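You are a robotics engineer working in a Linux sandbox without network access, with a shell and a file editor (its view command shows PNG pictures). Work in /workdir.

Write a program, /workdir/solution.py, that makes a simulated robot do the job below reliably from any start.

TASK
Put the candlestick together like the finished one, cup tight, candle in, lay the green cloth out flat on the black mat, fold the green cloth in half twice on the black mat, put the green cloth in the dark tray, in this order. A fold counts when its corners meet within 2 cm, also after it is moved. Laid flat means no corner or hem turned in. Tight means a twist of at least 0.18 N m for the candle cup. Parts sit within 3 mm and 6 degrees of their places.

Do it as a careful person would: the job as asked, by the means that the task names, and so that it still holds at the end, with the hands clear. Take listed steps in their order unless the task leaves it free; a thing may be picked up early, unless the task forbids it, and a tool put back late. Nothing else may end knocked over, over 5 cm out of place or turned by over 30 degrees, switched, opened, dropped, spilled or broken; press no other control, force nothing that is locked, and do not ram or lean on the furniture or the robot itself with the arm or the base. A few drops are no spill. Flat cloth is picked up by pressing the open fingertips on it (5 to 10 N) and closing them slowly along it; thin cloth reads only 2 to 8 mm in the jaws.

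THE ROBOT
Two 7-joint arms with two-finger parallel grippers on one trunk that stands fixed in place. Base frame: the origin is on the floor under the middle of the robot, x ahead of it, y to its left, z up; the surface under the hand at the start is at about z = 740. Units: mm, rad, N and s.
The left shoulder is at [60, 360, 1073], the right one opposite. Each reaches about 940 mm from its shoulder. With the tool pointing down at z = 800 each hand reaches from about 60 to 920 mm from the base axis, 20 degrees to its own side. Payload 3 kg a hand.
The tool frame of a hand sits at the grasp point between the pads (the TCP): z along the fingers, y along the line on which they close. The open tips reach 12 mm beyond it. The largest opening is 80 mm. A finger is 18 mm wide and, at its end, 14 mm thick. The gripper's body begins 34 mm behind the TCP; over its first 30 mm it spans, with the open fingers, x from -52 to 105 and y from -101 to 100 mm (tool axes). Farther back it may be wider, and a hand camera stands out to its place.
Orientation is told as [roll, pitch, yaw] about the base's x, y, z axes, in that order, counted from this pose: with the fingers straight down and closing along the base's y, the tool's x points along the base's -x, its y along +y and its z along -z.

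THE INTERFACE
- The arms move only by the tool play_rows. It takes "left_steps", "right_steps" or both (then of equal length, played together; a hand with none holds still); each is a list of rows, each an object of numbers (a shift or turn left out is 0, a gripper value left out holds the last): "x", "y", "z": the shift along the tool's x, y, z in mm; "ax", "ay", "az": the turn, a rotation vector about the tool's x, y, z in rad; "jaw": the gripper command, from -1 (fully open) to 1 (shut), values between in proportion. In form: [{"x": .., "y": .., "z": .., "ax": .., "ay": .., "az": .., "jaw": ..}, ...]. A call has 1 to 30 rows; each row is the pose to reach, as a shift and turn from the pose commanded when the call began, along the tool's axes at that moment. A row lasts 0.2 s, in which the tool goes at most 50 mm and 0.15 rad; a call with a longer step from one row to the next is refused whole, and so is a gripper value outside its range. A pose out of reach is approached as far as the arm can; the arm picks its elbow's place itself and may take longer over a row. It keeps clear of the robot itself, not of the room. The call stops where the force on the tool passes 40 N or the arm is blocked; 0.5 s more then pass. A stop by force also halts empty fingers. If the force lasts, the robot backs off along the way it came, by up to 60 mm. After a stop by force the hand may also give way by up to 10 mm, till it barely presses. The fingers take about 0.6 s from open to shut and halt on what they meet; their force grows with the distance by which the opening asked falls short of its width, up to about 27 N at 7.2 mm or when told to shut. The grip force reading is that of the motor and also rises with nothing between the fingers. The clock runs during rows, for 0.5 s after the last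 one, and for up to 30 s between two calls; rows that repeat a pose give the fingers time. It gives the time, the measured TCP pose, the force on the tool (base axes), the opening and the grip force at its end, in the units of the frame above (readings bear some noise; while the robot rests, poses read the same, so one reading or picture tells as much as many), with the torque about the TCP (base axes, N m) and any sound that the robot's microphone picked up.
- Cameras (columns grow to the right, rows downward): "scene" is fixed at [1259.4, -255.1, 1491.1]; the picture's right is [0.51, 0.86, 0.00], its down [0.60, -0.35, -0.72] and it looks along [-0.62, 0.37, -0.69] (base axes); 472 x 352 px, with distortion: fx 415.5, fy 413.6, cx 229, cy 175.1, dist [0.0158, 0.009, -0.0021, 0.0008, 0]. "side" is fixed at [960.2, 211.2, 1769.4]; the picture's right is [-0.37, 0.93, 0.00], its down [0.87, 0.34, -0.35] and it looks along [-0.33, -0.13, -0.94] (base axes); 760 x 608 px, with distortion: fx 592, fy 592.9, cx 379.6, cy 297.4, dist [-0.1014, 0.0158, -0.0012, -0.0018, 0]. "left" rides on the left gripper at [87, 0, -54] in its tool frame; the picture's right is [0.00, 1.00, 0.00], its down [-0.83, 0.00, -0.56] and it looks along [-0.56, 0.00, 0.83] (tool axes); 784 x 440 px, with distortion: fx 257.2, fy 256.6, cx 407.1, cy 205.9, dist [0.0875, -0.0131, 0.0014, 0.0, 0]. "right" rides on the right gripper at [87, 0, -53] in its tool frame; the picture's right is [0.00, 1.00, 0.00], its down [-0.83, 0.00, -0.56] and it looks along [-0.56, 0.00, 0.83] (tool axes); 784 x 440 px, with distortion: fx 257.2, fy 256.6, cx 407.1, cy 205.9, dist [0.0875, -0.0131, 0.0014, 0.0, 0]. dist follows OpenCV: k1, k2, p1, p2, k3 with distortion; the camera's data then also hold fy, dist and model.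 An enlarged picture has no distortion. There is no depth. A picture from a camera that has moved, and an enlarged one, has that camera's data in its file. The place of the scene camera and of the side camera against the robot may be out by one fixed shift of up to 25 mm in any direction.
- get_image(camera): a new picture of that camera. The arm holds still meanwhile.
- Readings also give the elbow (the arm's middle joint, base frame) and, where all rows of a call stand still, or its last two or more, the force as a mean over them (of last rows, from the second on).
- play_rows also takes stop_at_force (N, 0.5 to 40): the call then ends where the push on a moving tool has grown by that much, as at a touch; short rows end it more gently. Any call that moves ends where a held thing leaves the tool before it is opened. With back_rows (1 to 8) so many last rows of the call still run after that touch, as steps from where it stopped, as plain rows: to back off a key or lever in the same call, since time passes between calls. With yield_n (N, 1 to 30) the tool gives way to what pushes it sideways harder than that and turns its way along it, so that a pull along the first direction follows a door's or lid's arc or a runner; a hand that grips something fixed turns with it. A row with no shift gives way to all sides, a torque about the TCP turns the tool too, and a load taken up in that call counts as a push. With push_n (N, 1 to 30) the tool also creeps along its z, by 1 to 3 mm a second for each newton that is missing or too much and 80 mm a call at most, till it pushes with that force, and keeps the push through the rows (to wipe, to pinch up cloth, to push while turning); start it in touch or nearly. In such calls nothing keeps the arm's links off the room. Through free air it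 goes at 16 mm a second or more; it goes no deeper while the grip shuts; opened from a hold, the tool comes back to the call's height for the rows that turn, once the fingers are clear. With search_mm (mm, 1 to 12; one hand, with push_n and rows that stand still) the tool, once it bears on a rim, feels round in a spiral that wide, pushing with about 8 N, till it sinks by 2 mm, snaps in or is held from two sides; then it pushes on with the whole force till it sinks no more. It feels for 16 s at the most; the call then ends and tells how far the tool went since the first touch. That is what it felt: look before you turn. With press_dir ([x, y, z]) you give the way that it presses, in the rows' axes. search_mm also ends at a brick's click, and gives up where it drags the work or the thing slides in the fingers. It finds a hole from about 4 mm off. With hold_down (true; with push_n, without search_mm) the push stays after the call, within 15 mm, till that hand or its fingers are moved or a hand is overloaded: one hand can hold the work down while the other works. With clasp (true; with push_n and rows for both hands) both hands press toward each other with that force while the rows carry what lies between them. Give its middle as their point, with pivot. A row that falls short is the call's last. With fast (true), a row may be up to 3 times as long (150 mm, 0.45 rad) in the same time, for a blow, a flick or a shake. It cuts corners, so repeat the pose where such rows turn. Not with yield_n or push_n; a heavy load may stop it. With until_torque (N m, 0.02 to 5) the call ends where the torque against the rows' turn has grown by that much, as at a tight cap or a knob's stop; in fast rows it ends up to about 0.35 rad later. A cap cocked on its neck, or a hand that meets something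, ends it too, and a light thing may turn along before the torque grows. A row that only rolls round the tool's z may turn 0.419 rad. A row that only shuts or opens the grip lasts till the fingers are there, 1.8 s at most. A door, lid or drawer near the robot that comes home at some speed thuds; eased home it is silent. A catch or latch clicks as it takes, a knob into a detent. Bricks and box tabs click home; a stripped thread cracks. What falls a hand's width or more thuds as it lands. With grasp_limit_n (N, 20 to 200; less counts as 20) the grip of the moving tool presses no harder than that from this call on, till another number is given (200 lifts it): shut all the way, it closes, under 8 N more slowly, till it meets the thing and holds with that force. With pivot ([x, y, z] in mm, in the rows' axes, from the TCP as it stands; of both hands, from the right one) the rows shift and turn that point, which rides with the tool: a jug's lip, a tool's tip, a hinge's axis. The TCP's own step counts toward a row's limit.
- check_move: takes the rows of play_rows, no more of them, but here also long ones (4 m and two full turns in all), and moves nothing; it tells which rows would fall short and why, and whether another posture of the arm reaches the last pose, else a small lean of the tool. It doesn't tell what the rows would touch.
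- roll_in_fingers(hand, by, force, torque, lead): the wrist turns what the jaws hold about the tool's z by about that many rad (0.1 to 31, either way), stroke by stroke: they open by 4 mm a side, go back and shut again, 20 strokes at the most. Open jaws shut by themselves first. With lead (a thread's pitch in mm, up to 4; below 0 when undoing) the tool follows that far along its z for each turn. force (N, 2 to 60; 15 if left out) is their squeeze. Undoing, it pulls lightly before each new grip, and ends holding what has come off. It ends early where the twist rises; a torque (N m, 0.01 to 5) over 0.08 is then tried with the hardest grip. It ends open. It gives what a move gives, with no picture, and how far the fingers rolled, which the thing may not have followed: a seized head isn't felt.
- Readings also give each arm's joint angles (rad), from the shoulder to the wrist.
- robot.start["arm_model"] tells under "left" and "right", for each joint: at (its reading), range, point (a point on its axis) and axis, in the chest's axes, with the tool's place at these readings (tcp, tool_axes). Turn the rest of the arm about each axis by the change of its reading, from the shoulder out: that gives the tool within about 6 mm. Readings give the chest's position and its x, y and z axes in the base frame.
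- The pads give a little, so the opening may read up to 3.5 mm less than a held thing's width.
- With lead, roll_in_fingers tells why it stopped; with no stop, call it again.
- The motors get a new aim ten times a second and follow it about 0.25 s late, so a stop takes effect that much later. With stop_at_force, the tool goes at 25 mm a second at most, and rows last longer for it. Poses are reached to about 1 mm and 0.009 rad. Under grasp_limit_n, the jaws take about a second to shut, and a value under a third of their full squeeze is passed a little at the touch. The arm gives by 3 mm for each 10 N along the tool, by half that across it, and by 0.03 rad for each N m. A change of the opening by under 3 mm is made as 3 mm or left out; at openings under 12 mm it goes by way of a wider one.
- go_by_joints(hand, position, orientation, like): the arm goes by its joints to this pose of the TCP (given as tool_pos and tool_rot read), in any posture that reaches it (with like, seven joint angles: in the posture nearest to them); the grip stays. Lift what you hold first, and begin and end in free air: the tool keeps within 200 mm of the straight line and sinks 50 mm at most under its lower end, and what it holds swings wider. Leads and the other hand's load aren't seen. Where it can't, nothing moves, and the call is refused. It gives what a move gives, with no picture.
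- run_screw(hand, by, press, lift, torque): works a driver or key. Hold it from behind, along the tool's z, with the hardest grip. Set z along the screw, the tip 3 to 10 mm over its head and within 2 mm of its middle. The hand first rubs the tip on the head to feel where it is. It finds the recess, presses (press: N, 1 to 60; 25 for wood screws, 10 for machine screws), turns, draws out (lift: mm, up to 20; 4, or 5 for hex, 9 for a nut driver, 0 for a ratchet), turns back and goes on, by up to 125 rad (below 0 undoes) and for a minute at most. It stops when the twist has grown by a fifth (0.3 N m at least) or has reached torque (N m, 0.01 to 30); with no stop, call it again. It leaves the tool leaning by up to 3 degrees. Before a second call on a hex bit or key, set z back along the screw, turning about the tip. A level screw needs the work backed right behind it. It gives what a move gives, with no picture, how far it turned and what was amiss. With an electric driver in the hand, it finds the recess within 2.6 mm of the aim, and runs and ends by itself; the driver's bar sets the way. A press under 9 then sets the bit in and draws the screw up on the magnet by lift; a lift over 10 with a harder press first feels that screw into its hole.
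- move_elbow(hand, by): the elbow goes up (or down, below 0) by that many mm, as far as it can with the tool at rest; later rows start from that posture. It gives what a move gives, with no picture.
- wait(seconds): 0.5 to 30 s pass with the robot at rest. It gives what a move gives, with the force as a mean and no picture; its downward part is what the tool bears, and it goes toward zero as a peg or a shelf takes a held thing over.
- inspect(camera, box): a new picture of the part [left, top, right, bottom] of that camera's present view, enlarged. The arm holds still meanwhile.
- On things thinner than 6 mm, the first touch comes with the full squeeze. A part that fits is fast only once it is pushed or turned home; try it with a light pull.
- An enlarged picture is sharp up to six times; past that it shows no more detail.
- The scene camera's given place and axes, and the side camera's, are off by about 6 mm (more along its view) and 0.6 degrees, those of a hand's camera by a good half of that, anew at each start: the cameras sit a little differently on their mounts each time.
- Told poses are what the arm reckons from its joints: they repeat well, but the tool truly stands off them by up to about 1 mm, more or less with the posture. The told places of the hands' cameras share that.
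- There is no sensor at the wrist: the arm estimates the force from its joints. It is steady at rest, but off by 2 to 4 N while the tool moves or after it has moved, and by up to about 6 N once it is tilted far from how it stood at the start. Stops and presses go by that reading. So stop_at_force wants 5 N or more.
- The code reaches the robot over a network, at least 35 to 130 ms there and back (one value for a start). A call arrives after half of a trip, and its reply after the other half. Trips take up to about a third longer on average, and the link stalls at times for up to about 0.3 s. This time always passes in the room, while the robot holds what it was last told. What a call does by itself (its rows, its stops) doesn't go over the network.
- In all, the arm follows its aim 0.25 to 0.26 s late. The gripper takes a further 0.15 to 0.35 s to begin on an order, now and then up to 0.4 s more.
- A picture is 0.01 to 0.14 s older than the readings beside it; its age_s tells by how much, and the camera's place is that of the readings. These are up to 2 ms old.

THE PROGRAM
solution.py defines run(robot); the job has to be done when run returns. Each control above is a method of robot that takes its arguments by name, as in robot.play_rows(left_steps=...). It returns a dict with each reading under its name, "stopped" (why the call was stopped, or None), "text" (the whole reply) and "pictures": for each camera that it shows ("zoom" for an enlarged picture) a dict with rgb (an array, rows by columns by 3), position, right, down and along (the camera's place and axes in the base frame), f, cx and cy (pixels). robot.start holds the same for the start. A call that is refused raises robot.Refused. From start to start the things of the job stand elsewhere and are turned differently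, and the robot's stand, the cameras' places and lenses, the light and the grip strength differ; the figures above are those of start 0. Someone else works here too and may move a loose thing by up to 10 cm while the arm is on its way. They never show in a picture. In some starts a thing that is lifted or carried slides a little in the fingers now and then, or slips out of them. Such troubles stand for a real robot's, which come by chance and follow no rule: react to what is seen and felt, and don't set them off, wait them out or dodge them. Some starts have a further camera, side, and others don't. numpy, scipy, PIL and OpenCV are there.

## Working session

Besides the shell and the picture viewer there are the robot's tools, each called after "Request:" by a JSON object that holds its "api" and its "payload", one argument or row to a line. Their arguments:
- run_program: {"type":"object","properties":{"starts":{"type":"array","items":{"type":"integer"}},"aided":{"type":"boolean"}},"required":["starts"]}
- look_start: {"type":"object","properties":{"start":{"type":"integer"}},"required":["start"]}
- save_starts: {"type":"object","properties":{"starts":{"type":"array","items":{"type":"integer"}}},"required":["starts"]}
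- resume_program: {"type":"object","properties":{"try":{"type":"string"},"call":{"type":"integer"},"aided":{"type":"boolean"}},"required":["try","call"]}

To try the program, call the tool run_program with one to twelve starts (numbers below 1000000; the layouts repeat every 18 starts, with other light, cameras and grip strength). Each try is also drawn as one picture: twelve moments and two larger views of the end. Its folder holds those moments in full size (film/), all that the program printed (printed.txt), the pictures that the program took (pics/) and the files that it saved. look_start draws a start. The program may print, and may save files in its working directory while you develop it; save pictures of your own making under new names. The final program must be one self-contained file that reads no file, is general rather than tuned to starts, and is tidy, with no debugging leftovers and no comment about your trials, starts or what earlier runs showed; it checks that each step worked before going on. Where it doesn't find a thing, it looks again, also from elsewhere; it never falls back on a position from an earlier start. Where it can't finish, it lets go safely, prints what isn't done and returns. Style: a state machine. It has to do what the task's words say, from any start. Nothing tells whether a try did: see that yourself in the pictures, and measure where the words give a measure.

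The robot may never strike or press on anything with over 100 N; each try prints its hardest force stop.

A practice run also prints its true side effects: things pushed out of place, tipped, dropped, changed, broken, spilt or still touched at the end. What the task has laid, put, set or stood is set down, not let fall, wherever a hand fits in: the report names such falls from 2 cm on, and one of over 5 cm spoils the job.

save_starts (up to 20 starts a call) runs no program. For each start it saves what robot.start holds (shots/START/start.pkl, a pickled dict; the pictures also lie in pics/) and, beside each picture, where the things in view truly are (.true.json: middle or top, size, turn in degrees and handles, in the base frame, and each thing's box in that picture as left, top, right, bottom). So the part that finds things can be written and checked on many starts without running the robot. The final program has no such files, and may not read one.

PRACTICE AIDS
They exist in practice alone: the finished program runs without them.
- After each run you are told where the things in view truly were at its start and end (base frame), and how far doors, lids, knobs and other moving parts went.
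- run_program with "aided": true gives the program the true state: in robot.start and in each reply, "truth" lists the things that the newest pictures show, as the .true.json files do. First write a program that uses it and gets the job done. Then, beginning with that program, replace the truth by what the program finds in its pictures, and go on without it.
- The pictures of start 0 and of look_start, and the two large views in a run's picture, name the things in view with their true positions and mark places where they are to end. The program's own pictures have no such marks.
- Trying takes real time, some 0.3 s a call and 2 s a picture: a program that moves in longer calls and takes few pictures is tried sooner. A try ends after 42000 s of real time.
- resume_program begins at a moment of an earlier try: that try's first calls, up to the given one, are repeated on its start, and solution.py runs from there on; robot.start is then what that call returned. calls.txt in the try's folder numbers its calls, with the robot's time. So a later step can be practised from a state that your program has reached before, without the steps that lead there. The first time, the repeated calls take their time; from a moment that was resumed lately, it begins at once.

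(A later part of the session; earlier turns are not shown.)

```bash
cd /workdir && cat src/60_candlestick.py
```

```text
# ---------------------------------------------------------------------------------------------------------------
# The candlestick
# ---------------------------------------------------------------------------------------------------------------

@dataclass
class Grasp:
    pose: Pose
    opening: float
    width: float  # that the fingers should find
    righting: np.ndarray = dataclasses.field(default_factory=lambda: np.zeros(2))  # the lean it can take off a part
    merit: float = 0.0
    room: float = 0.0


class CandlestickWork:
    """Stands the foot clear of the mat and builds on it, all with the right hand."""

    SEAT = {BALL: 28.0, STEM: 54.0, COLLAR: 104.0, PAN: 120.0, CUP: 131.0, CANDLE: 146.0}  # over the table
    LOOK = 215.0  # the TCP's height over the table when it locates a part
    PALM = 31.0  # the rod may reach this far into the hand
    THREAD = 24.0  # the cup turns this far before it begins to get tight
    PRESS = 20.0  # on the cup: it lets the foot stand a twist of 0.3 N m before it turns along
    TWIST = 0.21

    def __init__(self, bench):
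        self.bench, self.arms = bench, bench.arms
        self.stances = {}  # of the foot and the loose parts
        self.stack = []  # what is on the foot
        self.held = None
        self.load = np.zeros((0, 3))  # the held part's rings, in the tool frame
        self.width = 0.0
        self.over_foot = None  # the part that would land on the foot if it slipped now
        self.foot_placed = False
        self.screwed = 0.0
        self.tight = False

    @property
    def hand(self):
        return self.arms.aim["right"]

    def holds(self):
        return abs(self.arms.width("right") - self.width) < 3.0

    def check_hold(self):
        if self.held and not self.holds():
            raise Setback("the " + self.held.name + " slipped out of the fingers")

    def move(self, *poses, **options):
        stopped = self.arms.move("right", *poses, **options)
        self.check_hold()
        if stopped:
            raise Setback("the right hand was stopped")

    # Where the parts are -----------------------------------------------------------------------------------------

    def shape(self, part):
        """The foot's outline takes in the brass that is on it."""
        steps = list(part.profile)
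        for upper in [upper for upper in self.stack if part is FOOT and upper.colour is brass]:
            raised = [(self.SEAT[upper] + height, radius) for height, radius in upper.profile]
            steps += [step for step in raised if step[0] >= steps[-1][0] and step != steps[-1]]
        return dataclasses.replace(part, profile=tuple(steps))

    def note(self, part, place, lean=(0.0, 0.0)):
        """Keep a part's stance, and the room that it takes up."""
        stance = self.stances[part] = Stance(self.shape(part), self.bench.spot(place), lean)
        if stance.tilt:
            top = stance.points[..., 2].max() - self.bench.table_z
            heights = np.linspace(0.2, 0.8, math.ceil(part.height / 15.0)) * part.height
            self.bench.standing[part.name] = [(stance.on_axis(height)[:2], part.radius + 2.0, top) for height in heights]
            return
        profile = stance.part.profile
        cylinders = [(max(low[1], high[1]), high[0]) for low, high in zip(profile, profile[1:])]
        if part is FOOT:
            cylinders += [(ROD_RADIUS, ROD_TOP)] + [(CANDLE.radius, self.SEAT[CANDLE] + WICK_TOP)] * (CANDLE in self.stack)
        if part is CANDLE:
            cylinders.append((2.0, WICK_TOP))
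        self.bench.standing[part.name] = [(stance.place, radius, top) for radius, top in cylinders
                                          if not any(wider >= radius and taller > top for wider, taller in cylinders)]

    def forget(self, part):
        self.stances.pop(part, None)
        self.bench.standing.pop(part.name, None)

    def find(self):
        """Look for the foot and the loose parts, also from other places if need be."""
        wanted = {self.shape(part): part for part in PARTS if part not in self.stack}
        for shift in ((0.0, 0.0), (0.0, 130.0), (-30.0, -60.0)):
            found = find_parts(self.bench.look_beside_mat(shift), list(wanted), self.bench.table_z)
            for shape, stance in found.items():
                self.note(wanted[shape], stance.place, stance.lean)
            missing = [part for shape, part in wanted.items() if shape not in found]
            if not missing:
                self.over_foot = None
                return
        if missing != [self.over_foot]:
            raise Setback("not to be seen: " + ", ".join(part.name for part in missing))
        self.seat(self.over_foot)

    def sight(self, part, reach, any_way_up=False):
        """Locate a part in an enlarged picture from where the hand is.  Tells how far off it was."""
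        stance = self.stances[part]
        view = self.arms.zoom("right", stance.points.reshape(-1, 1, 3) + (reach + 5.0) * SQUARE)
        fit, seen = (locate_any_way_up([view], stance.part, stance.spot, reach) if any_way_up
                     else locate([view], stance, reach))
        if fit < 0.45:
            raise Setback("the " + part.name + " is not where it was")
        self.note(part, seen.place, seen.lean)
        return norm(seen.place - stance.place)

    def sight_from_above(self, part, pose):
        for _ in range(3):
            before = self.stances[part].place
            self.travel(pose)
            if self.sight(part, 14.0, True) < 5.0:
                return
            pose = pose.moved(at(self.stances[part].place - before, 0.0))
        raise Setback("the " + part.name + " does not stay in its place")

    def true_up_camera(self):
        """Seen from opposite sides the foot must be in one place: that tells the camera's error at this range."""
        views = []
        here = Pose(self.stances[FOOT].spot + self.LOOK * UP, self.hand.yaw)
        turned = [here.turned(turn) for turn in (-math.pi, math.pi, -2.5, 2.5)]
        for pose in (here, max(turned, key=lambda pose: yaw_allowed("right", pose))):
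            self.sight_from_above(FOOT, pose)
            views.append((self.stances[FOOT].place, self.arms.pose("right").axes))
        (first, first_axes), (second, second_axes) = views
        error = np.linalg.solve((first_axes - second_axes)[:2, :2], first - second)
        if norm(error) < 3.0:
            shift = at(second_axes[:2, :2] @ error, 0.0)
            self.arms.camera_error["right"][:3] -= self.arms.lens("right").told_axes.T @ shift
            self.note(FOOT, second - shift[:2])

    # Choosing a grasp --------------------------------------------------------------------------------------------

    def leaning_poses(self, point, ahead, tilts, opening):
        """Poses that lean one way and close level on a point, raised a little if the table demands it."""
        ground = self.bench.spot(point)[2]
        highest = max(point[2], ground + 10.0) + 7.5
        low = heading("right", point) + YAW_RANGE["right"][0]
        for flip, tilt in itertools.product((0.0, math.pi), tilts):
            pose = Pose(point, low + (ahead + flip - low) % (2 * math.pi), tilt * way(ahead))
            pose = pose.at_height(max(point[2], self.bench.resting(pose, opening, ground, 1.2).point[2]))
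            if pose.point[2] < highest and yaw_allowed("right", pose) and reach_left("right", pose) >= 0.0:
                yield pose

    def standing_grasps(self, stance):
        """From straight above if the arm reaches that far, else leaning outward as little as may be."""
        part, out = stance.part, heading("right", stance.place)
        point = stance.on_axis(part.grip)
        poses = [Pose(point, out + turn) for turn in np.arange(*YAW_RANGE["right"], 0.17)]
        if reach_left("right", poses[0]) < 6.0:
            poses = [pose.moved(at(-4.0 * pose.lean, 0.0)) for turn in (0.0, -0.2, 0.2, -0.45, 0.45)
                     for pose in self.leaning_poses(point, out + turn, np.arange(0.1, 0.82, 0.05), 40.0)]
        return [Grasp(pose, part.width + spare, part.width, merit=0.2 * spare + 6.0 * min(pose.axes[2, 0], 0.0)
                      - (0.5 * norm(pose.lean) or 0.8 * abs(pose.yaw - self.hand.yaw)))
                for pose in poses for spare in (20.0, 12.0)]

    def fallen_grasps(self, stance):
        """Best across the axis and leaning toward the bottom, for then the hand can right the part by leaning back."""
        part, bottom = stance.part, angle_of(stance.lean)
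        height, width = part.waist
        if stance.tilt > 3.0:
            ways = [(angle, height, width, 0.0, True) for angle in np.arange(0.0, 6.2, 0.39)]
        else:
            ways = [(bottom + back + skew, height, width, skew, not skew and (part.reversible or not back))
                    for back in (0.0, math.pi) for skew in (0.0, -0.4, 0.4, -0.75, 0.75)]
            ways += [(bottom + side, part.height / 2, part.height, 0.2, False)
                     for side in (-ON_SIDE, ON_SIDE) if part.height < 60.0]
        grasps = []
        for ahead, height, width, skew, rights in ways:
            opening = min(width + 16.0 + 0.6 * part.height * abs(skew), 80.0)
            tilts = (0.0, 0.2, 0.4, 0.6, 0.8) + (0.44, 0.47, 0.5, 0.53, 0.56, 0.7, 0.85) * rights
            for pose in self.leaning_poses(stance.on_axis(height), ahead, tilts, opening):
                turn = self.righting(stance, pose, way(ahead), opening) if rights else 0.0
                merit = 9.0 * turn - 6.0 * abs(skew) - max(norm(pose.lean), turn - norm(pose.lean))
                grasps.append(Grasp(pose, opening, width, turn * way(ahead), merit))
        return grasps

    def righting(self, stance, pose, ahead, opening):
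        """How much of a quarter turn the hand can give a part and still set it down; nought if too little."""
        load = (stance.points - pose.point) @ pose.axes
        for turn in np.arange(min(stance.tilt, ON_SIDE), ON_SIDE - stance.part.slack - 0.01, -0.04):
            after = Pose(np.zeros(3), pose.yaw, pose.lean - turn * ahead)
            if self.bench.resting(after, opening, after.place(load)[..., 2].min(), 1.0).point[2] <= 0.0:
                return turn
        return 0.0

    def grasps(self, stance, ignore=()):
        """The grasps of a part, best first: with room all round."""
        grasps = self.fallen_grasps(stance) if stance.tilt else self.standing_grasps(stance)
        for grasp in grasps:
            grasp.room = self.bench.room_for("right", grasp.pose, grasp.opening, (stance.part.name, *ignore))
            grasp.merit += (min(grasp.room, 14.0) - 30.0 * (grasp.room < 4.0)
                            + 0.3 * min(reach_left("right", grasp.pose), 10.0))
        if not grasps:
            raise Setback("the " + stance.part.name + " is out of reach")
        return sorted(grasps, key=lambda grasp: -grasp.merit)

    # Moving the parts --------------------------------------------------------------------------------------------

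    def travel(self, goal, opening=None):
        """Up, across and down to a pose, no higher than is needed to keep the hand and its load clear of things."""
        bench, start = self.bench, self.hand
        width = max(self.arms.width("right"), opening or 0.0)
        load = self.load.reshape(-1, 3)[::2]
        count = math.ceil(max(norm((goal.point - start.point)[:2]) / 25.0, start.angle_to(goal) / 0.25)) + 1
        level = max(start.point[2], goal.point[2])
        for z in [*np.arange(level, bench.table_z + bench.CRUISE, 25.0), max(level, bench.table_z + bench.CRUISE)]:
            across = [start.blend(goal, share).at_height(z) for share in np.linspace(0.0, 1.0, count + 1)]
            swept = (np.r_[hand_points(pose, width), forearm_points("right", pose), pose.place(load)] for pose in across)
            if all(bench.room(points) >= 12.0 and points[:, 2].min() > bench.table_z + 10.0 for points in swept):
                break
        step = 32.0 if self.held else 40.0
        path = [drawn_in("right", pose.at_height(z), 0.0) for pose in (start, goal)] + [goal]
        if abs(goal.yaw - start.yaw) > 0.6 and norm(path[1].point - path[0].point) < 8.0:
            self.move(path.pop(0), step=step, width=opening)
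            self.arms.roll("right", goal.yaw - self.hand.yaw)
        moves = [pose for before, pose in zip([self.hand] + path, path)
                 if norm(pose.point - before.point) + pose.angle_to(before) > 1e-3]
        if moves:
            self.move(*moves, step=step, width=opening)

    def choose_grasp(self, part):
        for grasp in self.grasps(self.stances[part])[:12]:
            above = grasp.pose.moved(UP * 60.0)
            if grasp.room >= 2.0 and (not self.stances[part].tilt or self.arms.can_follow({"right": [above, grasp.pose]})):
                return grasp
        raise Setback("there is no room to grasp the " + part.name)

    def look_pose(self, part, grasp):
        """From where the camera sees a part well, on the way to a grasp."""
        pose, table_z = grasp.pose, self.bench.table_z
        upright = Pose(at(pose.point, table_z + self.LOOK), pose.yaw)
        if reach_left("right", upright) > 6.0:
            return upright
        return pose.at_height(table_z + self.bench.CRUISE).moved(at(-250.0 * pose.lean, 0.0))

    def pick(self, part):
        """Look at the part from above and once more from close by, then take it."""
        arms = self.arms
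        before, grasp = self.stances[part], self.choose_grasp(part)
        arms.jaws(grasp.opening, "right")
        self.sight_from_above(part, self.look_pose(part, grasp))
        stance = self.stances[part]
        if stance.tilt or before.tilt or norm(stance.place - before.place) > 3.0:
            grasp = self.choose_grasp(part)
        else:
            grasp.pose = grasp.pose.moved(stance.spot - before.spot)
        top = stance.points[..., 2].max() if stance.tilt else stance.spot[2] + {FOOT: ROD_TOP, CANDLE: WICK_TOP}.get(part, part.height)
        self.travel(grasp.pose.at_height(self.hand.point[2]), grasp.opening)
        self.move(grasp.pose.at_height(top + TIP + 12.0))
        if self.sight(part, 8.0) > 4.5:
            raise Setback("the " + part.name + " was moved")
        arms.move("right", grasp.pose, step=5.0, stop_at_force=9.0)
        if self.hand.point[2] > grasp.pose.point[2] + 2.5:
            raise Setback("the fingers came down on something")
        if not grasp.pose.lean.any() and not stance.tilt:
            arms.centre("right", np.zeros(3), stance.place)
        arms.jaws(0.0, "right", grasp_limit_n=200.0)
        self.width = arms.width("right")
        if not -4.0 < self.width - grasp.width < (18.0 if stance.tilt else 4.0):
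            self.let_go(grasp.opening)
            raise Setback("the fingers missed the " + part.name)
        pose = arms.pose("right")
        gripped = stance.on_axis(part.waist[0] if stance.tilt else part.grip)
        self.held, self.load = part, (stance.points - pose.point) @ pose.axes
        self.load[..., 1] -= pose.axes[:, 1] @ (gripped - pose.point)
        self.forget(part)
        self.move(self.hand.moved(UP * 12.0), step=12.0)
        return grasp

    def over(self, place, height, pose=None):
        """The pose, turned like a given one or the present one, that has the held part at a height over a place."""
        low, high = heading("right", place) + np.array(YAW_RANGE["right"])
        pose = pose or self.hand.swung(np.clip(self.hand.yaw, low - 0.05, high + 0.05) - self.hand.yaw)
        points = self.load @ pose.axes.T
        return pose.to(self.bench.spot(place) + height * UP - at(points.mean((0, 1)), points[..., 2].min()))

    def let_go(self, opening):
        self.arms.jaws(opening, "right")
        self.held, self.load = None, np.zeros((0, 3))
        self.arms.move("right", self.hand.moved(UP * 30.0), step=15.0)
        self.move(self.hand.at_height(max(self.hand.point[2] + 20.0, self.bench.table_z + self.LOOK)))

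    def lean_of_load(self, pose):
        """The held part's lean, were the hand in this pose."""
        bottom = unit(pose.axes @ (self.load[0] - self.load[-1]).mean(0))
        bottom *= -1.0 if self.held.reversible and bottom[2] > 0.7 else 1.0
        tilt = math.acos(np.clip(-bottom[2], -1.0, 1.0))
        nearest = min((0.0, *self.held.falls), key=lambda rest: abs(rest - tilt) - 0.2 * (rest == 0.0))
        return nearest * way(angle_of(bottom))

    def ways_down(self, turned, fallen, suits, wish, enough):
        """Places for the held part and poses of the hand that fit there, best first."""
        bench, part = self.bench, self.held
        radius = max(part.radius, part.height / 2) + 15.0 if fallen else part.radius
        swings = [turned.swung(angle) for angle in sorted(np.arange(-4.8, 4.9, 0.4), key=abs)] if fallen else [None]
        tried = np.zeros((0, 2))
        for place in bench.free_places(radius, wish, enough):
            near = 480.0 < norm(place - SHOULDER["right"][:2]) < 775.0
            if not near or np.any(np.linalg.norm(tried - place, axis=1) < 18.0) or not suits(place):
                continue
            tried = np.r_[tried, [place]]
            for pose in (self.over(place, 0.0, swing) for swing in swings):
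                outward = pose.lean @ way(heading("right", place)) >= 0.5 * norm(pose.lean) - 0.3
                if (outward and (yaw_allowed("right", pose) or not fallen) and reach_left("right", pose) >= 5.0
                        and bench.room_for("right", pose, min(self.width + 18.0, 80.0)) >= 10.0):
                    yield place, pose

    def set_down(self, righting=(0.0, 0.0), suits=lambda place: True, wish=None, enough=45.0):
        """Put the held part down where it can be grasped well, having turned it toward upright as told."""
        part, arms = self.held, self.arms
        shoulder = SHOULDER["right"][:2]
        turned = Pose(self.hand.point, self.hand.yaw, self.hand.lean - righting)
        fallen = bool(norm(righting) or self.lean_of_load(turned).any())
        if wish is None:
            wish = shoulder + (640.0 if fallen else 700.0) * unit(self.hand.point[:2] - shoulder)

        def will_do(place, pose):
            stance = Stance(part, self.bench.spot(place), self.lean_of_load(pose))
            grasp = self.grasps(stance)[0]
            return (grasp.room >= 10.0 and (not stance.tilt or grasp.righting.any())
                    and (not fallen or arms.can_follow({"right": [pose.moved(UP * 60.0), pose]})))

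        options = list(itertools.islice(self.ways_down(turned, fallen, suits, wish, enough), 60))
        if not options:
            raise Setback("there is no free place for the " + part.name)
        place, pose = next((option for option in options if will_do(*option)), options[0])
        self.travel(self.over(place, 14.0, pose))
        arms.move("right", self.over(place, 4.0), step=5.0, stop_at_force=9.0)
        arms.move("right", self.over(place, -1.5), step=1.5, stop_at_force=6.0)
        self.note(part, arms.pose("right").place(self.load).mean((0, 1)), self.lean_of_load(self.hand))
        self.let_go(min(self.width + 18.0, 80.0))
        if fallen:
            self.find()

    def clear_way(self, part):
        """Move aside a part that leaves no room to grasp this one."""
        stance = self.stances[part]
        if self.grasps(stance)[0].room >= 4.0:
            return
        for other in [other for other in self.stances if other not in (part, FOOT)]:
            grasp = self.grasps(stance, (other.name,))[0]
            if grasp.room >= 4.0:
                taken = KDTree(hand_points(grasp.pose, grasp.opening)[:, :2])
                self.set_down(self.pick(other).righting, lambda place: taken.query(place)[0] > other.radius + 30.0)
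                return

    def take(self, part):
        """Get a part upright into the upright hand, fetching it nearer and righting it first if need be."""
        for _ in range(6):
            self.clear_way(part)
            grasp = self.pick(part)
            if not grasp.pose.lean.any() and not self.lean_of_load(self.hand).any():
                return
            self.set_down(grasp.righting)
        raise Setback("the " + part.name + " could not be taken upright")

    def put_back(self):
        """After a setback: what the hand still holds is put on the table."""
        if self.held and self.holds():
            self.bench.rise("right")
            self.set_down()
        self.held, self.load = None, np.zeros((0, 3))
        self.arms.jaws(min(self.arms.width("right") + 16.0, 80.0), "right")
        self.bench.rise("right")

    # Building ----------------------------------------------------------------------------------------------------

    def suits_foot(self, place, room=15.0):
        """Whether the finished candlestick would be out of the way of the work on the mat, with room round it."""
        bench = self.bench
        poses = [Pose(at(place, bench.table_z + 140.0), yaw) for yaw in np.arange(0.0, 6.2, 0.7)]
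        return (bench.mat.outside(place) > 155.0 + 5.0 * room and place[1] < bench.mat.centre[1]
                and all(bench.room_for("right", pose, 50.0, (FOOT.name,)) >= room for pose in poses))

    def foot_stands_clear(self):
        """Once the collar is on, the foot cannot be carried by its rod any more and has to do where it is."""
        return self.foot_placed and (COLLAR in self.stack or self.suits_foot(self.stances[FOOT].place, 4.0))

    def stand_foot(self):
        self.take(FOOT)
        self.set_down(suits=self.suits_foot, wish=self.bench.mat.centre + [-150.0, -480.0], enough=20.0)
        self.true_up_camera()
        self.foot_placed = True

    def bottom(self):
        """How high the held part's bottom is over the foot's."""
        return self.arms.pose("right").place(self.load[0].mean(0))[2] - self.stances[FOOT].spot[2]

    def lower(self, entry, end, deep):
        """Lower the held part onto the rod or into the cup, feeling for the way in where it stays on the rim."""
        arms, self.over_foot = self.arms, self.held
        self.sight_from_above(FOOT, self.over(self.stances[FOOT].place, max(self.LOOK - self.held.grip, entry + 20.0)))
        place = self.stances[FOOT].place
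        self.move(self.over(place, entry + 10.0), step=30.0)
        arms.centre("right", self.load[0].mean(0), place)
        if self.sight(FOOT, 6.0) > 3.5:
            raise Setback("the foot was moved")
        self.note(FOOT, place)
        for feeling in ({}, {}, {"search_mm": 5.0}, {"search_mm": 5.0}):
            arms.move("right", self.hand.moved(UP * (end - self.bottom())), step=4.0, stop_at_force=7.0)
            self.check_hold()
            if self.bottom() < deep:
                return
            arms.play({"right": [self.hand] * 2}, push_n=7.0, **feeling)
        raise Setback("the " + self.held.name + " did not go in")

    def seat(self, part):
        """From now on the part belongs to the foot."""
        self.forget(part)
        self.stack.append(part)
        self.held = self.over_foot = None
        self.note(FOOT, self.stances[FOOT].place)

    def thread(self, part):
        """Slide a part down the rod as far as the hand can follow it."""
        self.take(part)
        end = max(self.SEAT[part] - 2.0, ROD_TOP - self.PALM - part.grip)
        self.lower(ROD_TOP, end, min(end + 12.0, ROD_TOP - 11.0))
        self.seat(part)
        self.let_go(part.width + 18.0)

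    def yaw_range(self):
        return heading("right", self.stances[FOOT].place) + np.array(YAW_RANGE["right"])

    def set_on_cup(self):
        """Set the cup on the rod's thread and give it a first turn."""
        self.take(CUP)
        self.travel(Pose(self.stances[FOOT].spot + self.LOOK * UP, self.yaw_range()[1]))
        self.lower(ROD_TOP, self.SEAT[CUP] - 2.0, ROD_TOP - 3.5)
        self.seat(CUP)
        self.turn_cup(2 * math.pi, self.PRESS)
        self.let_go(CUP.width + 18.0)

    def grip_cup(self):
        """Take the cup anew, with the wrist wound back."""
        arms, high = self.arms, self.yaw_range()[1]
        arms.jaws(CUP.width + 20.0, "right")
        self.sight_from_above(FOOT, Pose(self.stances[FOOT].spot + self.LOOK * UP, high))
        self.move(Pose(self.stances[FOOT].spot + (self.SEAT[CUP] + CUP.grip + 2.0) * UP, high), step=15.0)
        arms.centre("right", np.zeros(3), self.stances[FOOT].place)
        arms.jaws(0.0, "right")
        if abs(arms.width("right") - CUP.width) > 4.0:
            raise Setback("the fingers missed the cup")

    def turn_cup(self, angle, press):
        """Turn the cup under pressure, no farther than the wrist goes."""
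        arms, before = self.arms, self.hand.yaw
        if arms.force("right")[2] < press - 6.0:
            arms.play({"right": [self.hand] * 4}, push_n=press)
        arms.roll("right", max(-angle, self.yaw_range()[0] - before), 0.3, push_n=press)
        self.screwed += before - self.hand.yaw

    def twist_cup(self):
        """Turn the cup on in small steps under pressure.  Tells whether the twist shows it to be tight."""
        lowest = self.stances[FOOT].spot[2] + self.SEAT[CUP] + CUP.grip - 8.0
        twists = []
        while self.hand.yaw > self.yaw_range()[0] + 0.2 and self.hand.point[2] > lowest:
            self.turn_cup(0.2, self.PRESS)
            twists.append(self.arms.twist("right"))
            if len(twists) >= 5 and np.mean(twists[-5:]) > self.TWIST:
                return True
        return len(twists) >= 3 and np.mean(twists[-3:]) > self.TWIST

    def tighten_cup(self):
        for _ in range(12):
            self.grip_cup()
            if self.screwed < self.THREAD - 0.5:
                self.turn_cup(self.THREAD - self.screwed, 6.0)
            else:
                self.tight = self.twist_cup()
            self.let_go(CUP.width + 20.0)
            if self.tight:
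                return
        raise Setback("the cup does not get tight")

    def put_in_candle(self):
        self.take(CANDLE)
        self.lower(self.SEAT[CUP] + CUP.height, self.SEAT[CANDLE] - 2.0, self.SEAT[CANDLE] + 10.0)
        self.arms.play({"right": [self.hand] * 6}, push_n=15.0)
        self.seat(CANDLE)
        self.let_go(CANDLE.width + 18.0)

    def check_candle(self):
        """The candle must be seen standing on the foot's axis, as deep as the cup lets it."""
        hidden = self.SEAT[CUP] + CUP.height - self.SEAT[CANDLE]
        profile = tuple((max(height - hidden, 0.0), radius) for height, radius in CANDLE.profile)
        for yaw in (self.hand.yaw, 0.0, 1.5):
            self.sight_from_above(FOOT, Pose(self.stances[FOOT].spot + self.bench.CRUISE * UP, yaw))
            seated = Stance(dataclasses.replace(CANDLE, profile=profile),
                            self.stances[FOOT].spot + (self.SEAT[CANDLE] + hidden) * UP)
            fit, seen = locate([self.arms.zoom("right", seated.points.reshape(-1, 1, 3) + 12.0 * SQUARE)], seated, 8.0)
            if fit > 0.4 and norm(seen.place - seated.place) < 4.5:
                return
        self.over_foot = self.stack.pop()
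        raise Setback("the candle does not stand in the cup")
```

```bash
cd /workdir && cat src/40_parts.py; cat src/50_bench.py
```

```text
# ---------------------------------------------------------------------------------------------------------------
# Seeing the candlestick's parts
# ---------------------------------------------------------------------------------------------------------------

def ramp(values, low, high):
    return np.clip((values - low) / (high - low), 0.0, 1.0)


def brass(view):
    """From 0 to 1: yellower than the table, or a highlight."""
    green_share, blue_share, brightness = view.tint
    return np.maximum(ramp(blue_share, 0.86, 0.6), ramp(green_share, 1.04, 1.09) * ramp(brightness, 1.3, 1.55))


def wax(view):
    green_share, blue_share, _ = view.tint
    return ramp(green_share, 0.8, 0.45) * ramp(blue_share, 0.65, 0.82)


@functools.lru_cache(maxsize=40)
def blurred(colour, view, pixels):
    return cv2.GaussianBlur(colour(view), (0, 0), pixels)


@dataclass(frozen=True)
class Part:
    """A turned part."""
    name: str
    profile: tuple  # (height, radius) from the bottom up
    grip: float  # the TCP's height over the part's bottom
    width: float  # between the fingers
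    falls: tuple = ()  # the tilts at which it may come to rest after a fall
    waist: tuple = ()  # the grip and the width when it has fallen
    slack: float = 0.0  # set down so much short of a quarter turn, it still rocks upright
    colour: object = brass

    @property
    def height(self):
        return self.profile[-1][0]

    @property
    def radius(self):
        return max(radius for _, radius in self.profile)

    @property
    def reversible(self):
        return self.profile[0][1] == self.profile[-1][1]


ON_SIDE, UPSIDE_DOWN = math.pi / 2, math.pi
FOOT = Part("foot", ((0, 46), (5, 46), (12, 36), (24, 12), (28, 12)), 122.0, 6.0)
BALL = Part("ball", ((0, 9), (3, 13.5), (8, 17), (13, 18), (18, 17), (23, 13.5), (26, 9)), 17.0, 35.0,
            (ON_SIDE - 0.15,), (16.0, 35.0), 0.4)
STEM = Part("stem", ((0, 12), (4, 12), (8, 8), (42, 8), (46, 12), (50, 12)), 47.0, 23.5,
            (ON_SIDE,), (28.0, 16.0), 0.16)
COLLAR = Part("collar", ((0, 9), (3, 14.5), (13, 14.5), (16, 9)), 15.0, 28.5, (ON_SIDE,), (14.0, 28.5), 0.5)
PAN = Part("drip pan", ((0, 10.5), (5, 14), (10.5, 27), (17, 27)), 16.0, 52.5, (UPSIDE_DOWN,), (11.5, 52.5), 0.16)
CUP = Part("cup", ((0, 8), (3, 8), (11.5, 14), (29, 13.2), (36.3, 15.5)), 28.0, 29.0,
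           (ON_SIDE - 0.06, UPSIDE_DOWN), (23.0, 28.0), 0.22)
CANDLE = Part("candle", ((0, 10.5), (90, 10.5), (94, 5)), 80.0, 21.0, (ON_SIDE,), (68.0, 21.0), 0.04, wax)
PARTS = (FOOT, BALL, STEM, COLLAR, PAN, CUP, CANDLE)
ROD_RADIUS, ROD_TOP, WICK_TOP = 3.0, 141.0, 100.0


def rings(profile, count):
    circle = np.array([way(angle) for angle in np.linspace(0, 2 * math.pi, count, endpoint=False)])
    return np.array([at(radius * circle, float(height)) for height, radius in profile])


class Stance:
    """How a part rests: the spot under its middle, and its lean, a level vector toward which its bottom points."""

    def __init__(self, part, spot, lean=(0.0, 0.0)):
        self.part, self.spot, self.lean = part, np.array(spot, float), np.array(lean, float)
        self.place, self.tilt = self.spot[:2], norm(self.lean)
        self.turn = lean_turn(self.lean)
        shape = rings(part.profile, 24) @ self.turn.T
        self.base = self.spot - at(self.turn[:2, 2] * part.height / 2, shape[..., 2].min())
        self.points = self.base + shape

    def on_axis(self, height):
        return self.base + height * self.turn[:, 2]

    def swung(self, angle):
        return Stance(self.part, self.spot, self.tilt * way(angle_of(self.lean) + angle))


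def silhouette(view, stance):
    """Points on the outline of a part as a camera sees it, counted from its spot, and which way is out at each."""
    profile = stance.part.profile
    points = rings(profile, 72)
    outward = at(rings([(0, 1)], 72)[0], 0.0)
    closed_profile = np.array([(profile[0][0], 0.0), *profile, (profile[-1][0], 0.0)], float)
    rise, spread = np.diff(closed_profile, axis=0).T
    normals = rise[:, None, None] * outward - spread[:, None, None] * UP
    eye = (view.position - stance.base) @ stance.turn
    facing = (normals * (eye - points[[0, *range(len(points))]])).sum(-1)
    round_about = np.cross(UP, outward)
    marks = [(points[i, k], round_about[k], unit(normals[i, k]) + unit(normals[i + 1, k]))
             for i, k in zip(*np.nonzero(facing[:-1] * facing[1:] < 0))
             if k % max(1, round(25.0 / profile[i][1])) == 0]
    for i, k in zip(*np.nonzero((facing * np.roll(facing, -1, 1))[1:-1] < 0)):
        low, high = points[i, k], points[i + 1, k]
        marks += [(low + share * (high - low), high - low, normals[i + 1, k])
                  for share in np.arange(1.0, norm(high - low), 3.0) / norm(high - low)]
    edge, tangents, hints = map(np.array, zip(*marks))
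    out = np.cross(tangents, eye - edge)
    out *= (np.sign((out * hints).sum(1)) / np.linalg.norm(out, axis=1))[:, None]
    edge, out, points = stance.base + edge @ stance.turn.T, out @ stance.turn.T, stance.base + points @ stance.turn.T
    mask = np.zeros(view.rgb.shape[:2], np.uint8)
    for pair in zip(points, points[1:]):
        view.paint(mask, np.concatenate(pair))
    clear = max(1.0, 2.0 * norm(eye) / view.focal[0])
    outer = view.sample((edge + clear * out)[None], mask)[0] < 0.5
    return edge[outer] - stance.spot, out[outer]


def agreement(view, colour, outline, spots, blur):
    """For each of these spots: how well the picture's colour edges follow the outline, up to 1; None if unseen."""
    offsets, out = outline
    shown = view.sees(spots.mean(0) + offsets, 4)
    if shown.sum() < max(8, 0.5 * len(shown)):
        return None
    pixel = norm(view.position - spots[0]) / view.focal[0]
    gap = max(blur, 1.3 * pixel)
    smooth = blurred(colour, view, round(0.5 * gap / pixel, 1))
    points = spots[:, None] + offsets[shown]
    return (view.sample(points - gap * out[shown], smooth) - view.sample(points + gap * out[shown], smooth)).mean(1)


def locate(views, stance, reach):
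    """How well a part fits the pictures (up to 1) and where, looked for up to reach from where it is guessed."""
    lattice = at(np.array(list(itertools.product(range(-4, 5), repeat=2)), float), 0.0)
    outlines = [(view, silhouette(view, stance)) for view in views if view.sees(stance.spot + 5.0 * UP)]
    spot, step = stance.spot, reach / 4
    while step > 0.06:
        spots = spot + step * lattice
        scores = [agreement(view, stance.part.colour, outline, spots, max(step, 0.8)) for view, outline in outlines]
        scores = [score for score in scores if score is not None]
        if not scores:
            return 0.0, stance
        mean = np.mean(scores, 0)
        spot, step = spots[np.argmax(mean)], step / 3
    return float(mean.max()), Stance(stance.part, spot, stance.lean)


def best_fit(views, stances, reach):
    return max((locate(views, stance, reach) for stance in stances), key=lambda fitted: fitted[0])


def locate_lying(views, stance, reach):
    """Like locate, for a part on its side that may point any way."""
    step = min(0.35, 14.0 / stance.part.height)
    fit, stance = best_fit(views, [stance.swung(angle) for angle in np.arange(0.0, 2 * math.pi, step)], reach)
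    for step in (step / 3, step / 8):
        fit, stance = best_fit(views, [stance.swung(angle) for angle in (-step, 0.0, step, math.pi)], 2.0)
    return fit, stance


def locate_any_way_up(views, part, spot, reach):
    """Like locate, for a part that may have fallen over."""
    fits = [(locate if tilt in (0.0, UPSIDE_DOWN) else locate_lying)(views, Stance(part, spot, (tilt, 0.0)), reach)
            for tilt in (0.0, *part.falls)]
    return max(fits, key=lambda fitted: fitted[0])


def thickest(grid, mask, z):
    """The spots where a mask is thicker than round about, the thickest first."""
    depth = ndimage.gaussian_filter(ndimage.distance_transform_edt(mask), 1.0)
    peaks = (depth == ndimage.maximum_filter(depth, 11)) & (depth > 2.0)
    return list(at(grid.xy[peaks][np.argsort(-depth[peaks])], z))


def find_parts(views, parts, table_z):
    """The stances of these parts within the right hand's reach; those not seen are left out."""
    grid = Grid((500, -750), (1050, 450), 2.0)
    points = at(grid.xy, table_z + 9.0)
    shown = np.array([view.sees(points) for view in views])
    near = np.linalg.norm(grid.xy - SHOULDER["right"][:2], axis=-1) < 940.0
    found = {}
    for colour in (brass, wax):
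        wanted = [part for part in parts if part.colour is colour]
        votes = np.array([view.sample(points, closed(colour(view) > 0.6, 2)) for view in views]) * shown
        solid = ndimage.binary_fill_holes((votes.sum(0) > np.maximum(0.7 * shown.sum(0), 1.5)) & near)
        spots = thickest(grid, solid, table_z)[:14]
        fits = [[locate(views, Stance(part, spot), 6.0) for spot in spots] for part in wanted]
        scores = np.array([[fit for fit, _ in row] for row in fits], ndmin=2)
        found.update({wanted[i]: fits[i][k][1] for i, k in zip(*linear_sum_assignment(scores, maximize=True))
                      if scores[i, k] > 0.58})
        while missing := [part for part in wanted if part not in found]:
            for stance in found.values():
                solid &= KDTree(filled(stance.points.reshape(-1, 3), 3.0)[:, :2]).query(grid.xy, 1, 0, 2, 4.0)[0] > 4.0
            spots = [at(grid.xy[patch].mean(0), table_z) for patch in patches(opened(solid, 2))[:4]]
            spots += [spot for spot in thickest(grid, solid, table_z)[:3]
                      if all(norm(spot - other) > 6.0 for other in spots)]
            fit, stance = max((locate_any_way_up(views, part, spot, 6.0) for part in missing for spot in spots),
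                              key=lambda fitted: fitted[0], default=(0.0, None))
            if fit < 0.42:
                break
            found[stance.part] = stance
    return found
# ---------------------------------------------------------------------------------------------------------------
# Keeping clear of things
# ---------------------------------------------------------------------------------------------------------------

def hand_points(pose, opening, solids=slice(None)):
    return pose.place(np.concatenate(hand_skin(4 * math.ceil(opening / 4))[solids]))


def forearm_points(hand, pose):
    """The underside of the wrist and of the forearm, with the elbow up."""
    wrist = wrist_of(hand, pose)
    span = min(norm(wrist - SHOULDER[hand]), ARM_SPAN)
    line = unit(wrist - SHOULDER[hand])
    along = (UPPER_ARM ** 2 - FOREARM ** 2 + span ** 2) / (2 * span)
    elbow = SHOULDER[hand] + along * line + math.sqrt(max(UPPER_ARM ** 2 - along ** 2, 0)) * unit(UP - line[2] * line)
    spine = np.r_[np.linspace(pose.point - WRIST_BACK * pose.axes[:, 2], wrist, 5), np.linspace(wrist, elbow, 16)]
    aside = at(left_of(unit(line[:2])), 0.0)
    rib = np.array([88.0 * math.cos(a) * aside - 64.0 * math.sin(a) * UP for a in np.linspace(0, math.pi, 11)])
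    return (spine[:, None] + rib).reshape(-1, 3)


def gap_between_hands(poses, opening):
    left, right = (hand_points(poses[hand], opening)[::2] for hand in HANDS)
    return min(float(KDTree(left).query(right, distance_upper_bound=60.0)[0].min()), 60.0)


class Bench:
    """What is known of the table, and how the hands get about above it."""

    CRUISE = 320.0  # over the table: above all that stands within reach

    def __init__(self, robot):
        self.arms = Arms(robot)
        self.table_z = TABLE_GUESS
        self.mat = self.tray = None
        self.grid = Grid((400, -750), (1150, 850), 5.0)
        self.top = np.ones(self.grid.shape, bool)  # where the table is
        self.heights = np.zeros(self.grid.shape)  # of the things that are not to be moved
        self.padded = []  # the same and the tray's rim, with ever wider margins
        self.standing = {}  # the job's things, each as upright cylinders: (place, radius, height)

    @property
    def mat_z(self):
        return self.table_z + MAT_THICKNESS

    def spot(self, place):
        """The point of the table top, the mat or the tray's floor at a place."""
        if self.tray.outside(place) < 0:
            return at(place, self.table_z + TRAY_FLOOR)
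        return at(place, self.mat_z if self.mat.outside(place) < 0 else self.table_z)

    def room(self, points, ignore=()):
        """The least distance from these points to the things on the table, up to 30 mm."""
        height = points[:, 2] - self.table_z
        least = 30.0
        for margin, heights in self.padded:
            if np.any(height < self.grid.lookup(heights, points, -99.0)):
                least = margin - 5.0
                break
        for name, cylinders in self.standing.items():
            for place, radius, top in () if name in ignore else cylinders:
                aside, above = np.linalg.norm(points[:, :2] - place, axis=1) - radius, height - top
                distance = np.hypot(np.maximum(aside, 0), np.maximum(above, 0)) + np.minimum(np.maximum(aside, above), 0)
                least = min(least, float(distance.min()))
        return least

    def note_tray(self, tray):
        self.tray, outside = tray, tray.outside(self.grid.xy)
        heights = np.where((outside < 2.5) & (outside > -7.5), TRAY_RIM, self.heights)
        self.padded = [(margin, np.where(tall > 0, tall + margin, -99.0)) for margin in (0.0, 5.0, 10.0, 20.0, 30.0)
                       for tall in [cv2.dilate(heights, disc(margin / self.grid.cell))]]

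    def room_for(self, hand, pose, opening, ignore=()):
        return self.room(np.r_[hand_points(pose, opening), forearm_points(hand, pose)], ignore)

    def free_places(self, radius, wish, enough, ignore=()):
        """Places on the bare table for a round thing, best first: with enough room round it, and near a wish."""
        bare = self.top & (self.padded[0][1] < 0) & (self.mat.outside(self.grid.xy) > 0)
        room = (ndimage.distance_transform_edt(bare) - 0.5) * self.grid.cell
        for name, cylinders in self.standing.items():
            for place, wide, _ in () if name in ignore else cylinders:
                room = np.minimum(room, np.linalg.norm(self.grid.xy - place, axis=-1) - wide)
        places, room = self.grid.xy[room > radius + 4.0], room[room > radius + 4.0] - radius
        return places[np.argsort(0.05 * np.linalg.norm(places - wish, axis=1) - np.minimum(room, enough))]

    def resting(self, pose, opening, z, hover=0.0):
        """The pose raised or lowered till the fingertips hover over a plane, the rest of the hand clear of it."""
        tips = hand_points(pose, opening, slice(2))[:, 2].min() - z - hover
        body = hand_points(pose, opening, slice(2, None))[:, 2].min() - z - 6.0
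        return pose.moved(-UP * min(tips, body))

    def aloft(self, hand, point, yaw):
        pose = within_reach(hand, at(point, self.table_z + self.CRUISE), yaw, most=1.0)
        if pose is None:
            raise Setback("a place is out of reach")
        return pose

    def rise(self, *hands):
        """Straight up to cruising height."""
        low = [hand for hand in hands if self.arms.aim[hand].point[2] < self.table_z + self.CRUISE - 15.0]
        paths = {}
        for hand in low:
            here = self.arms.aim[hand]
            top = here.at_height(self.table_z + self.CRUISE)
            paths[hand] = [drawn_in(hand, here.blend(top, 0.4)), drawn_in(hand, top, 10.0)]
        if paths:
            self.arms.follow(paths, step=44.0)

    def parking(self, hand, yaw=None):
        side = 310.0 if hand == "left" else -390.0
        middle = 90.0 if self.mat is None else self.mat.centre[1]
        return Pose((530.0, middle + side, self.table_z + self.CRUISE), self.arms.aim[hand].yaw if yaw is None else yaw)

    def park(self, *hands):
        self.rise(*hands)
        away = [hand for hand in hands if norm(self.arms.aim[hand].point - self.parking(hand).point) > 20.0]
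        paths = {}
        for hand in away:
            spot = self.parking(hand)
            low, high = heading(hand, spot.point) + np.array(YAW_RANGE[hand])
            paths[hand] = [self.parking(hand, np.clip(spot.yaw, low, high))]
        if paths:
            self.arms.follow(paths, step=44.0)

    def cruise(self, hand, pose, **options):
        """Up, and across to a pose at cruising height; wide turns are made on the spot, where they go faster."""
        self.rise(hand)
        here = self.arms.aim[hand]
        turn = pose.yaw - here.yaw
        on_the_way = max(norm(pose.point - here.point) / 44.0 * Arms.TURN_PER_ROW - norm(pose.lean - here.lean), 0.3)
        first = here.turned(turn - math.copysign(on_the_way, turn))
        path = [first, pose] if abs(turn) > on_the_way + 0.5 and yaw_allowed(hand, first) else [pose]
        if self.arms.move(hand, *path, step=44.0, **options):
            raise Setback("the " + hand + " hand was stopped on its way")

    def overhead(self, hand, point, height=400.0):
        """The pose from which the hand's camera looks straight down on a point."""
        for lean in np.arange(0.4, 0.75, 0.05):
            pose = Pose(np.zeros(3), math.pi if hand == "right" else -math.pi, (lean, 0.0))
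            pose = pose.to(at(point, self.table_z + height) - pose.place([87.0, 0.0, -54.0]))
            if reach_left(hand, pose) > 8.0:
                return pose
        return self.overhead(hand, point - 20.0 * way(heading(hand, point)), height)

    def looks_from(self, hand, poses):
        self.park(*(other for other in HANDS if other != hand))
        views = []
        for pose in poses:
            self.cruise(hand, pose, width=80.0)
            views.append(self.arms.look(hand))
        return views

    def look_beside_mat(self, shift):
        """Views from all round of the table on the right of the mat."""
        middle = self.mat.centre + shift
        poses = [self.aloft("right", middle + offset, yaw) for offset, yaw in
                 (((-10, -150), -1.2), ((-130, -130), 0.0), ((-130, -360), 0.0), ((-90, -650), 1.4))]
        return self.looks_from("right", poses + [self.overhead("right", middle + [30, -310], 385.0)])

    def find_mat(self):
        views = [self.arms.look(hand) for hand in HANDS]
        for hand, yaw in itertools.product(HANDS, (0.0, -0.9, 0.9)):
            self.mat = find_mat(views, self.table_z)
            if self.mat:
                return views
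            views += self.looks_from(hand, [self.parking(hand, yaw)])
        raise Setback("the black mat is not to be seen")

    def touch_mat(self, views):
        """Feel the table's height, on a part of the mat that is in plain view."""
        arms, grid = self.arms, self.grid
        bare = seen_as(lambda view: black(view) & ~cloth_pixels(view), views, grid, self.mat_z)
        room = grid.cell * ndimage.distance_transform_edt(bare & (self.mat.outside(grid.xy) < 0))
        merit = np.minimum(room, 40.0) - 0.02 * np.linalg.norm(grid.xy - self.mat.place([-140.0, -40.0]), axis=-1)
        spot = grid.xy[np.unravel_index(np.argmax(merit), grid.shape)]
        touching = Pose(at(spot, self.mat_z + TIP), -1.1)
        self.cruise("right", self.aloft("right", spot, touching.yaw), width=0.0)
        arms.move("right", touching.moved(UP * 25.0))
        stopped = arms.move("right", touching.moved(-UP * 20.0), step=3.0, stop_at_force=8.0)
        felt = arms.pose("right").point[2] - TIP - MAT_THICKNESS
        self.rise("right")
        if not stopped:
            raise Setback("the table was not felt")
        self.table_z = felt

    def survey(self, shift):
        """Find the mat, the tray and all that stands about, and how the cameras sit.  Gives the parts' stances."""
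        self.rise(*HANDS)
        views = self.find_mat()
        middle = self.mat.centre + shift
        views += self.looks_from("left", [self.overhead("left", middle + [-15, 40]),
                                          self.aloft("left", middle + [-150, 300], 0.0)])
        self.park("left")
        self.touch_mat(views)
        beside = self.look_beside_mat(shift)
        views += beside + self.looks_from("right", [self.overhead("right", middle + [-15, -20]),
                                                    self.aloft("right", middle + [-20, -170], 1.57)])
        self.mat, self.arms.camera_error = fit_mat_and_cameras(views, self.mat, self.table_z)
        tray = find_tray(views, self.table_z)
        if tray is None:
            raise Setback("the dark tray is not to be seen")
        self.top, heights = map_table(views, self.mat, self.grid, self.table_z)
        parts = find_parts(beside, PARTS, self.table_z)
        for part, stance in parts.items():
            heights[np.linalg.norm(self.grid.xy - stance.place, axis=-1) < part.radius + 16.0] = 0.0
        heights[tray.outside(self.grid.xy) < 15.0] = 0.0
        self.heights = np.where(heights > 180.0, 280.0, heights)
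        self.note_tray(tray)
        return parts

    def check_tray(self):
        """See from where the left hand is whether the tray is still in its place, and follow it if not."""
        seen = find_tray([self.arms.look("left")], self.table_z)
        if seen is None or norm(seen.centre - self.tray.centre) > 15.0:
            above = self.overhead("left", (seen or self.tray).centre)
            self.note_tray(find_tray(self.looks_from("left", [above]), self.table_z) or self.tray)
```

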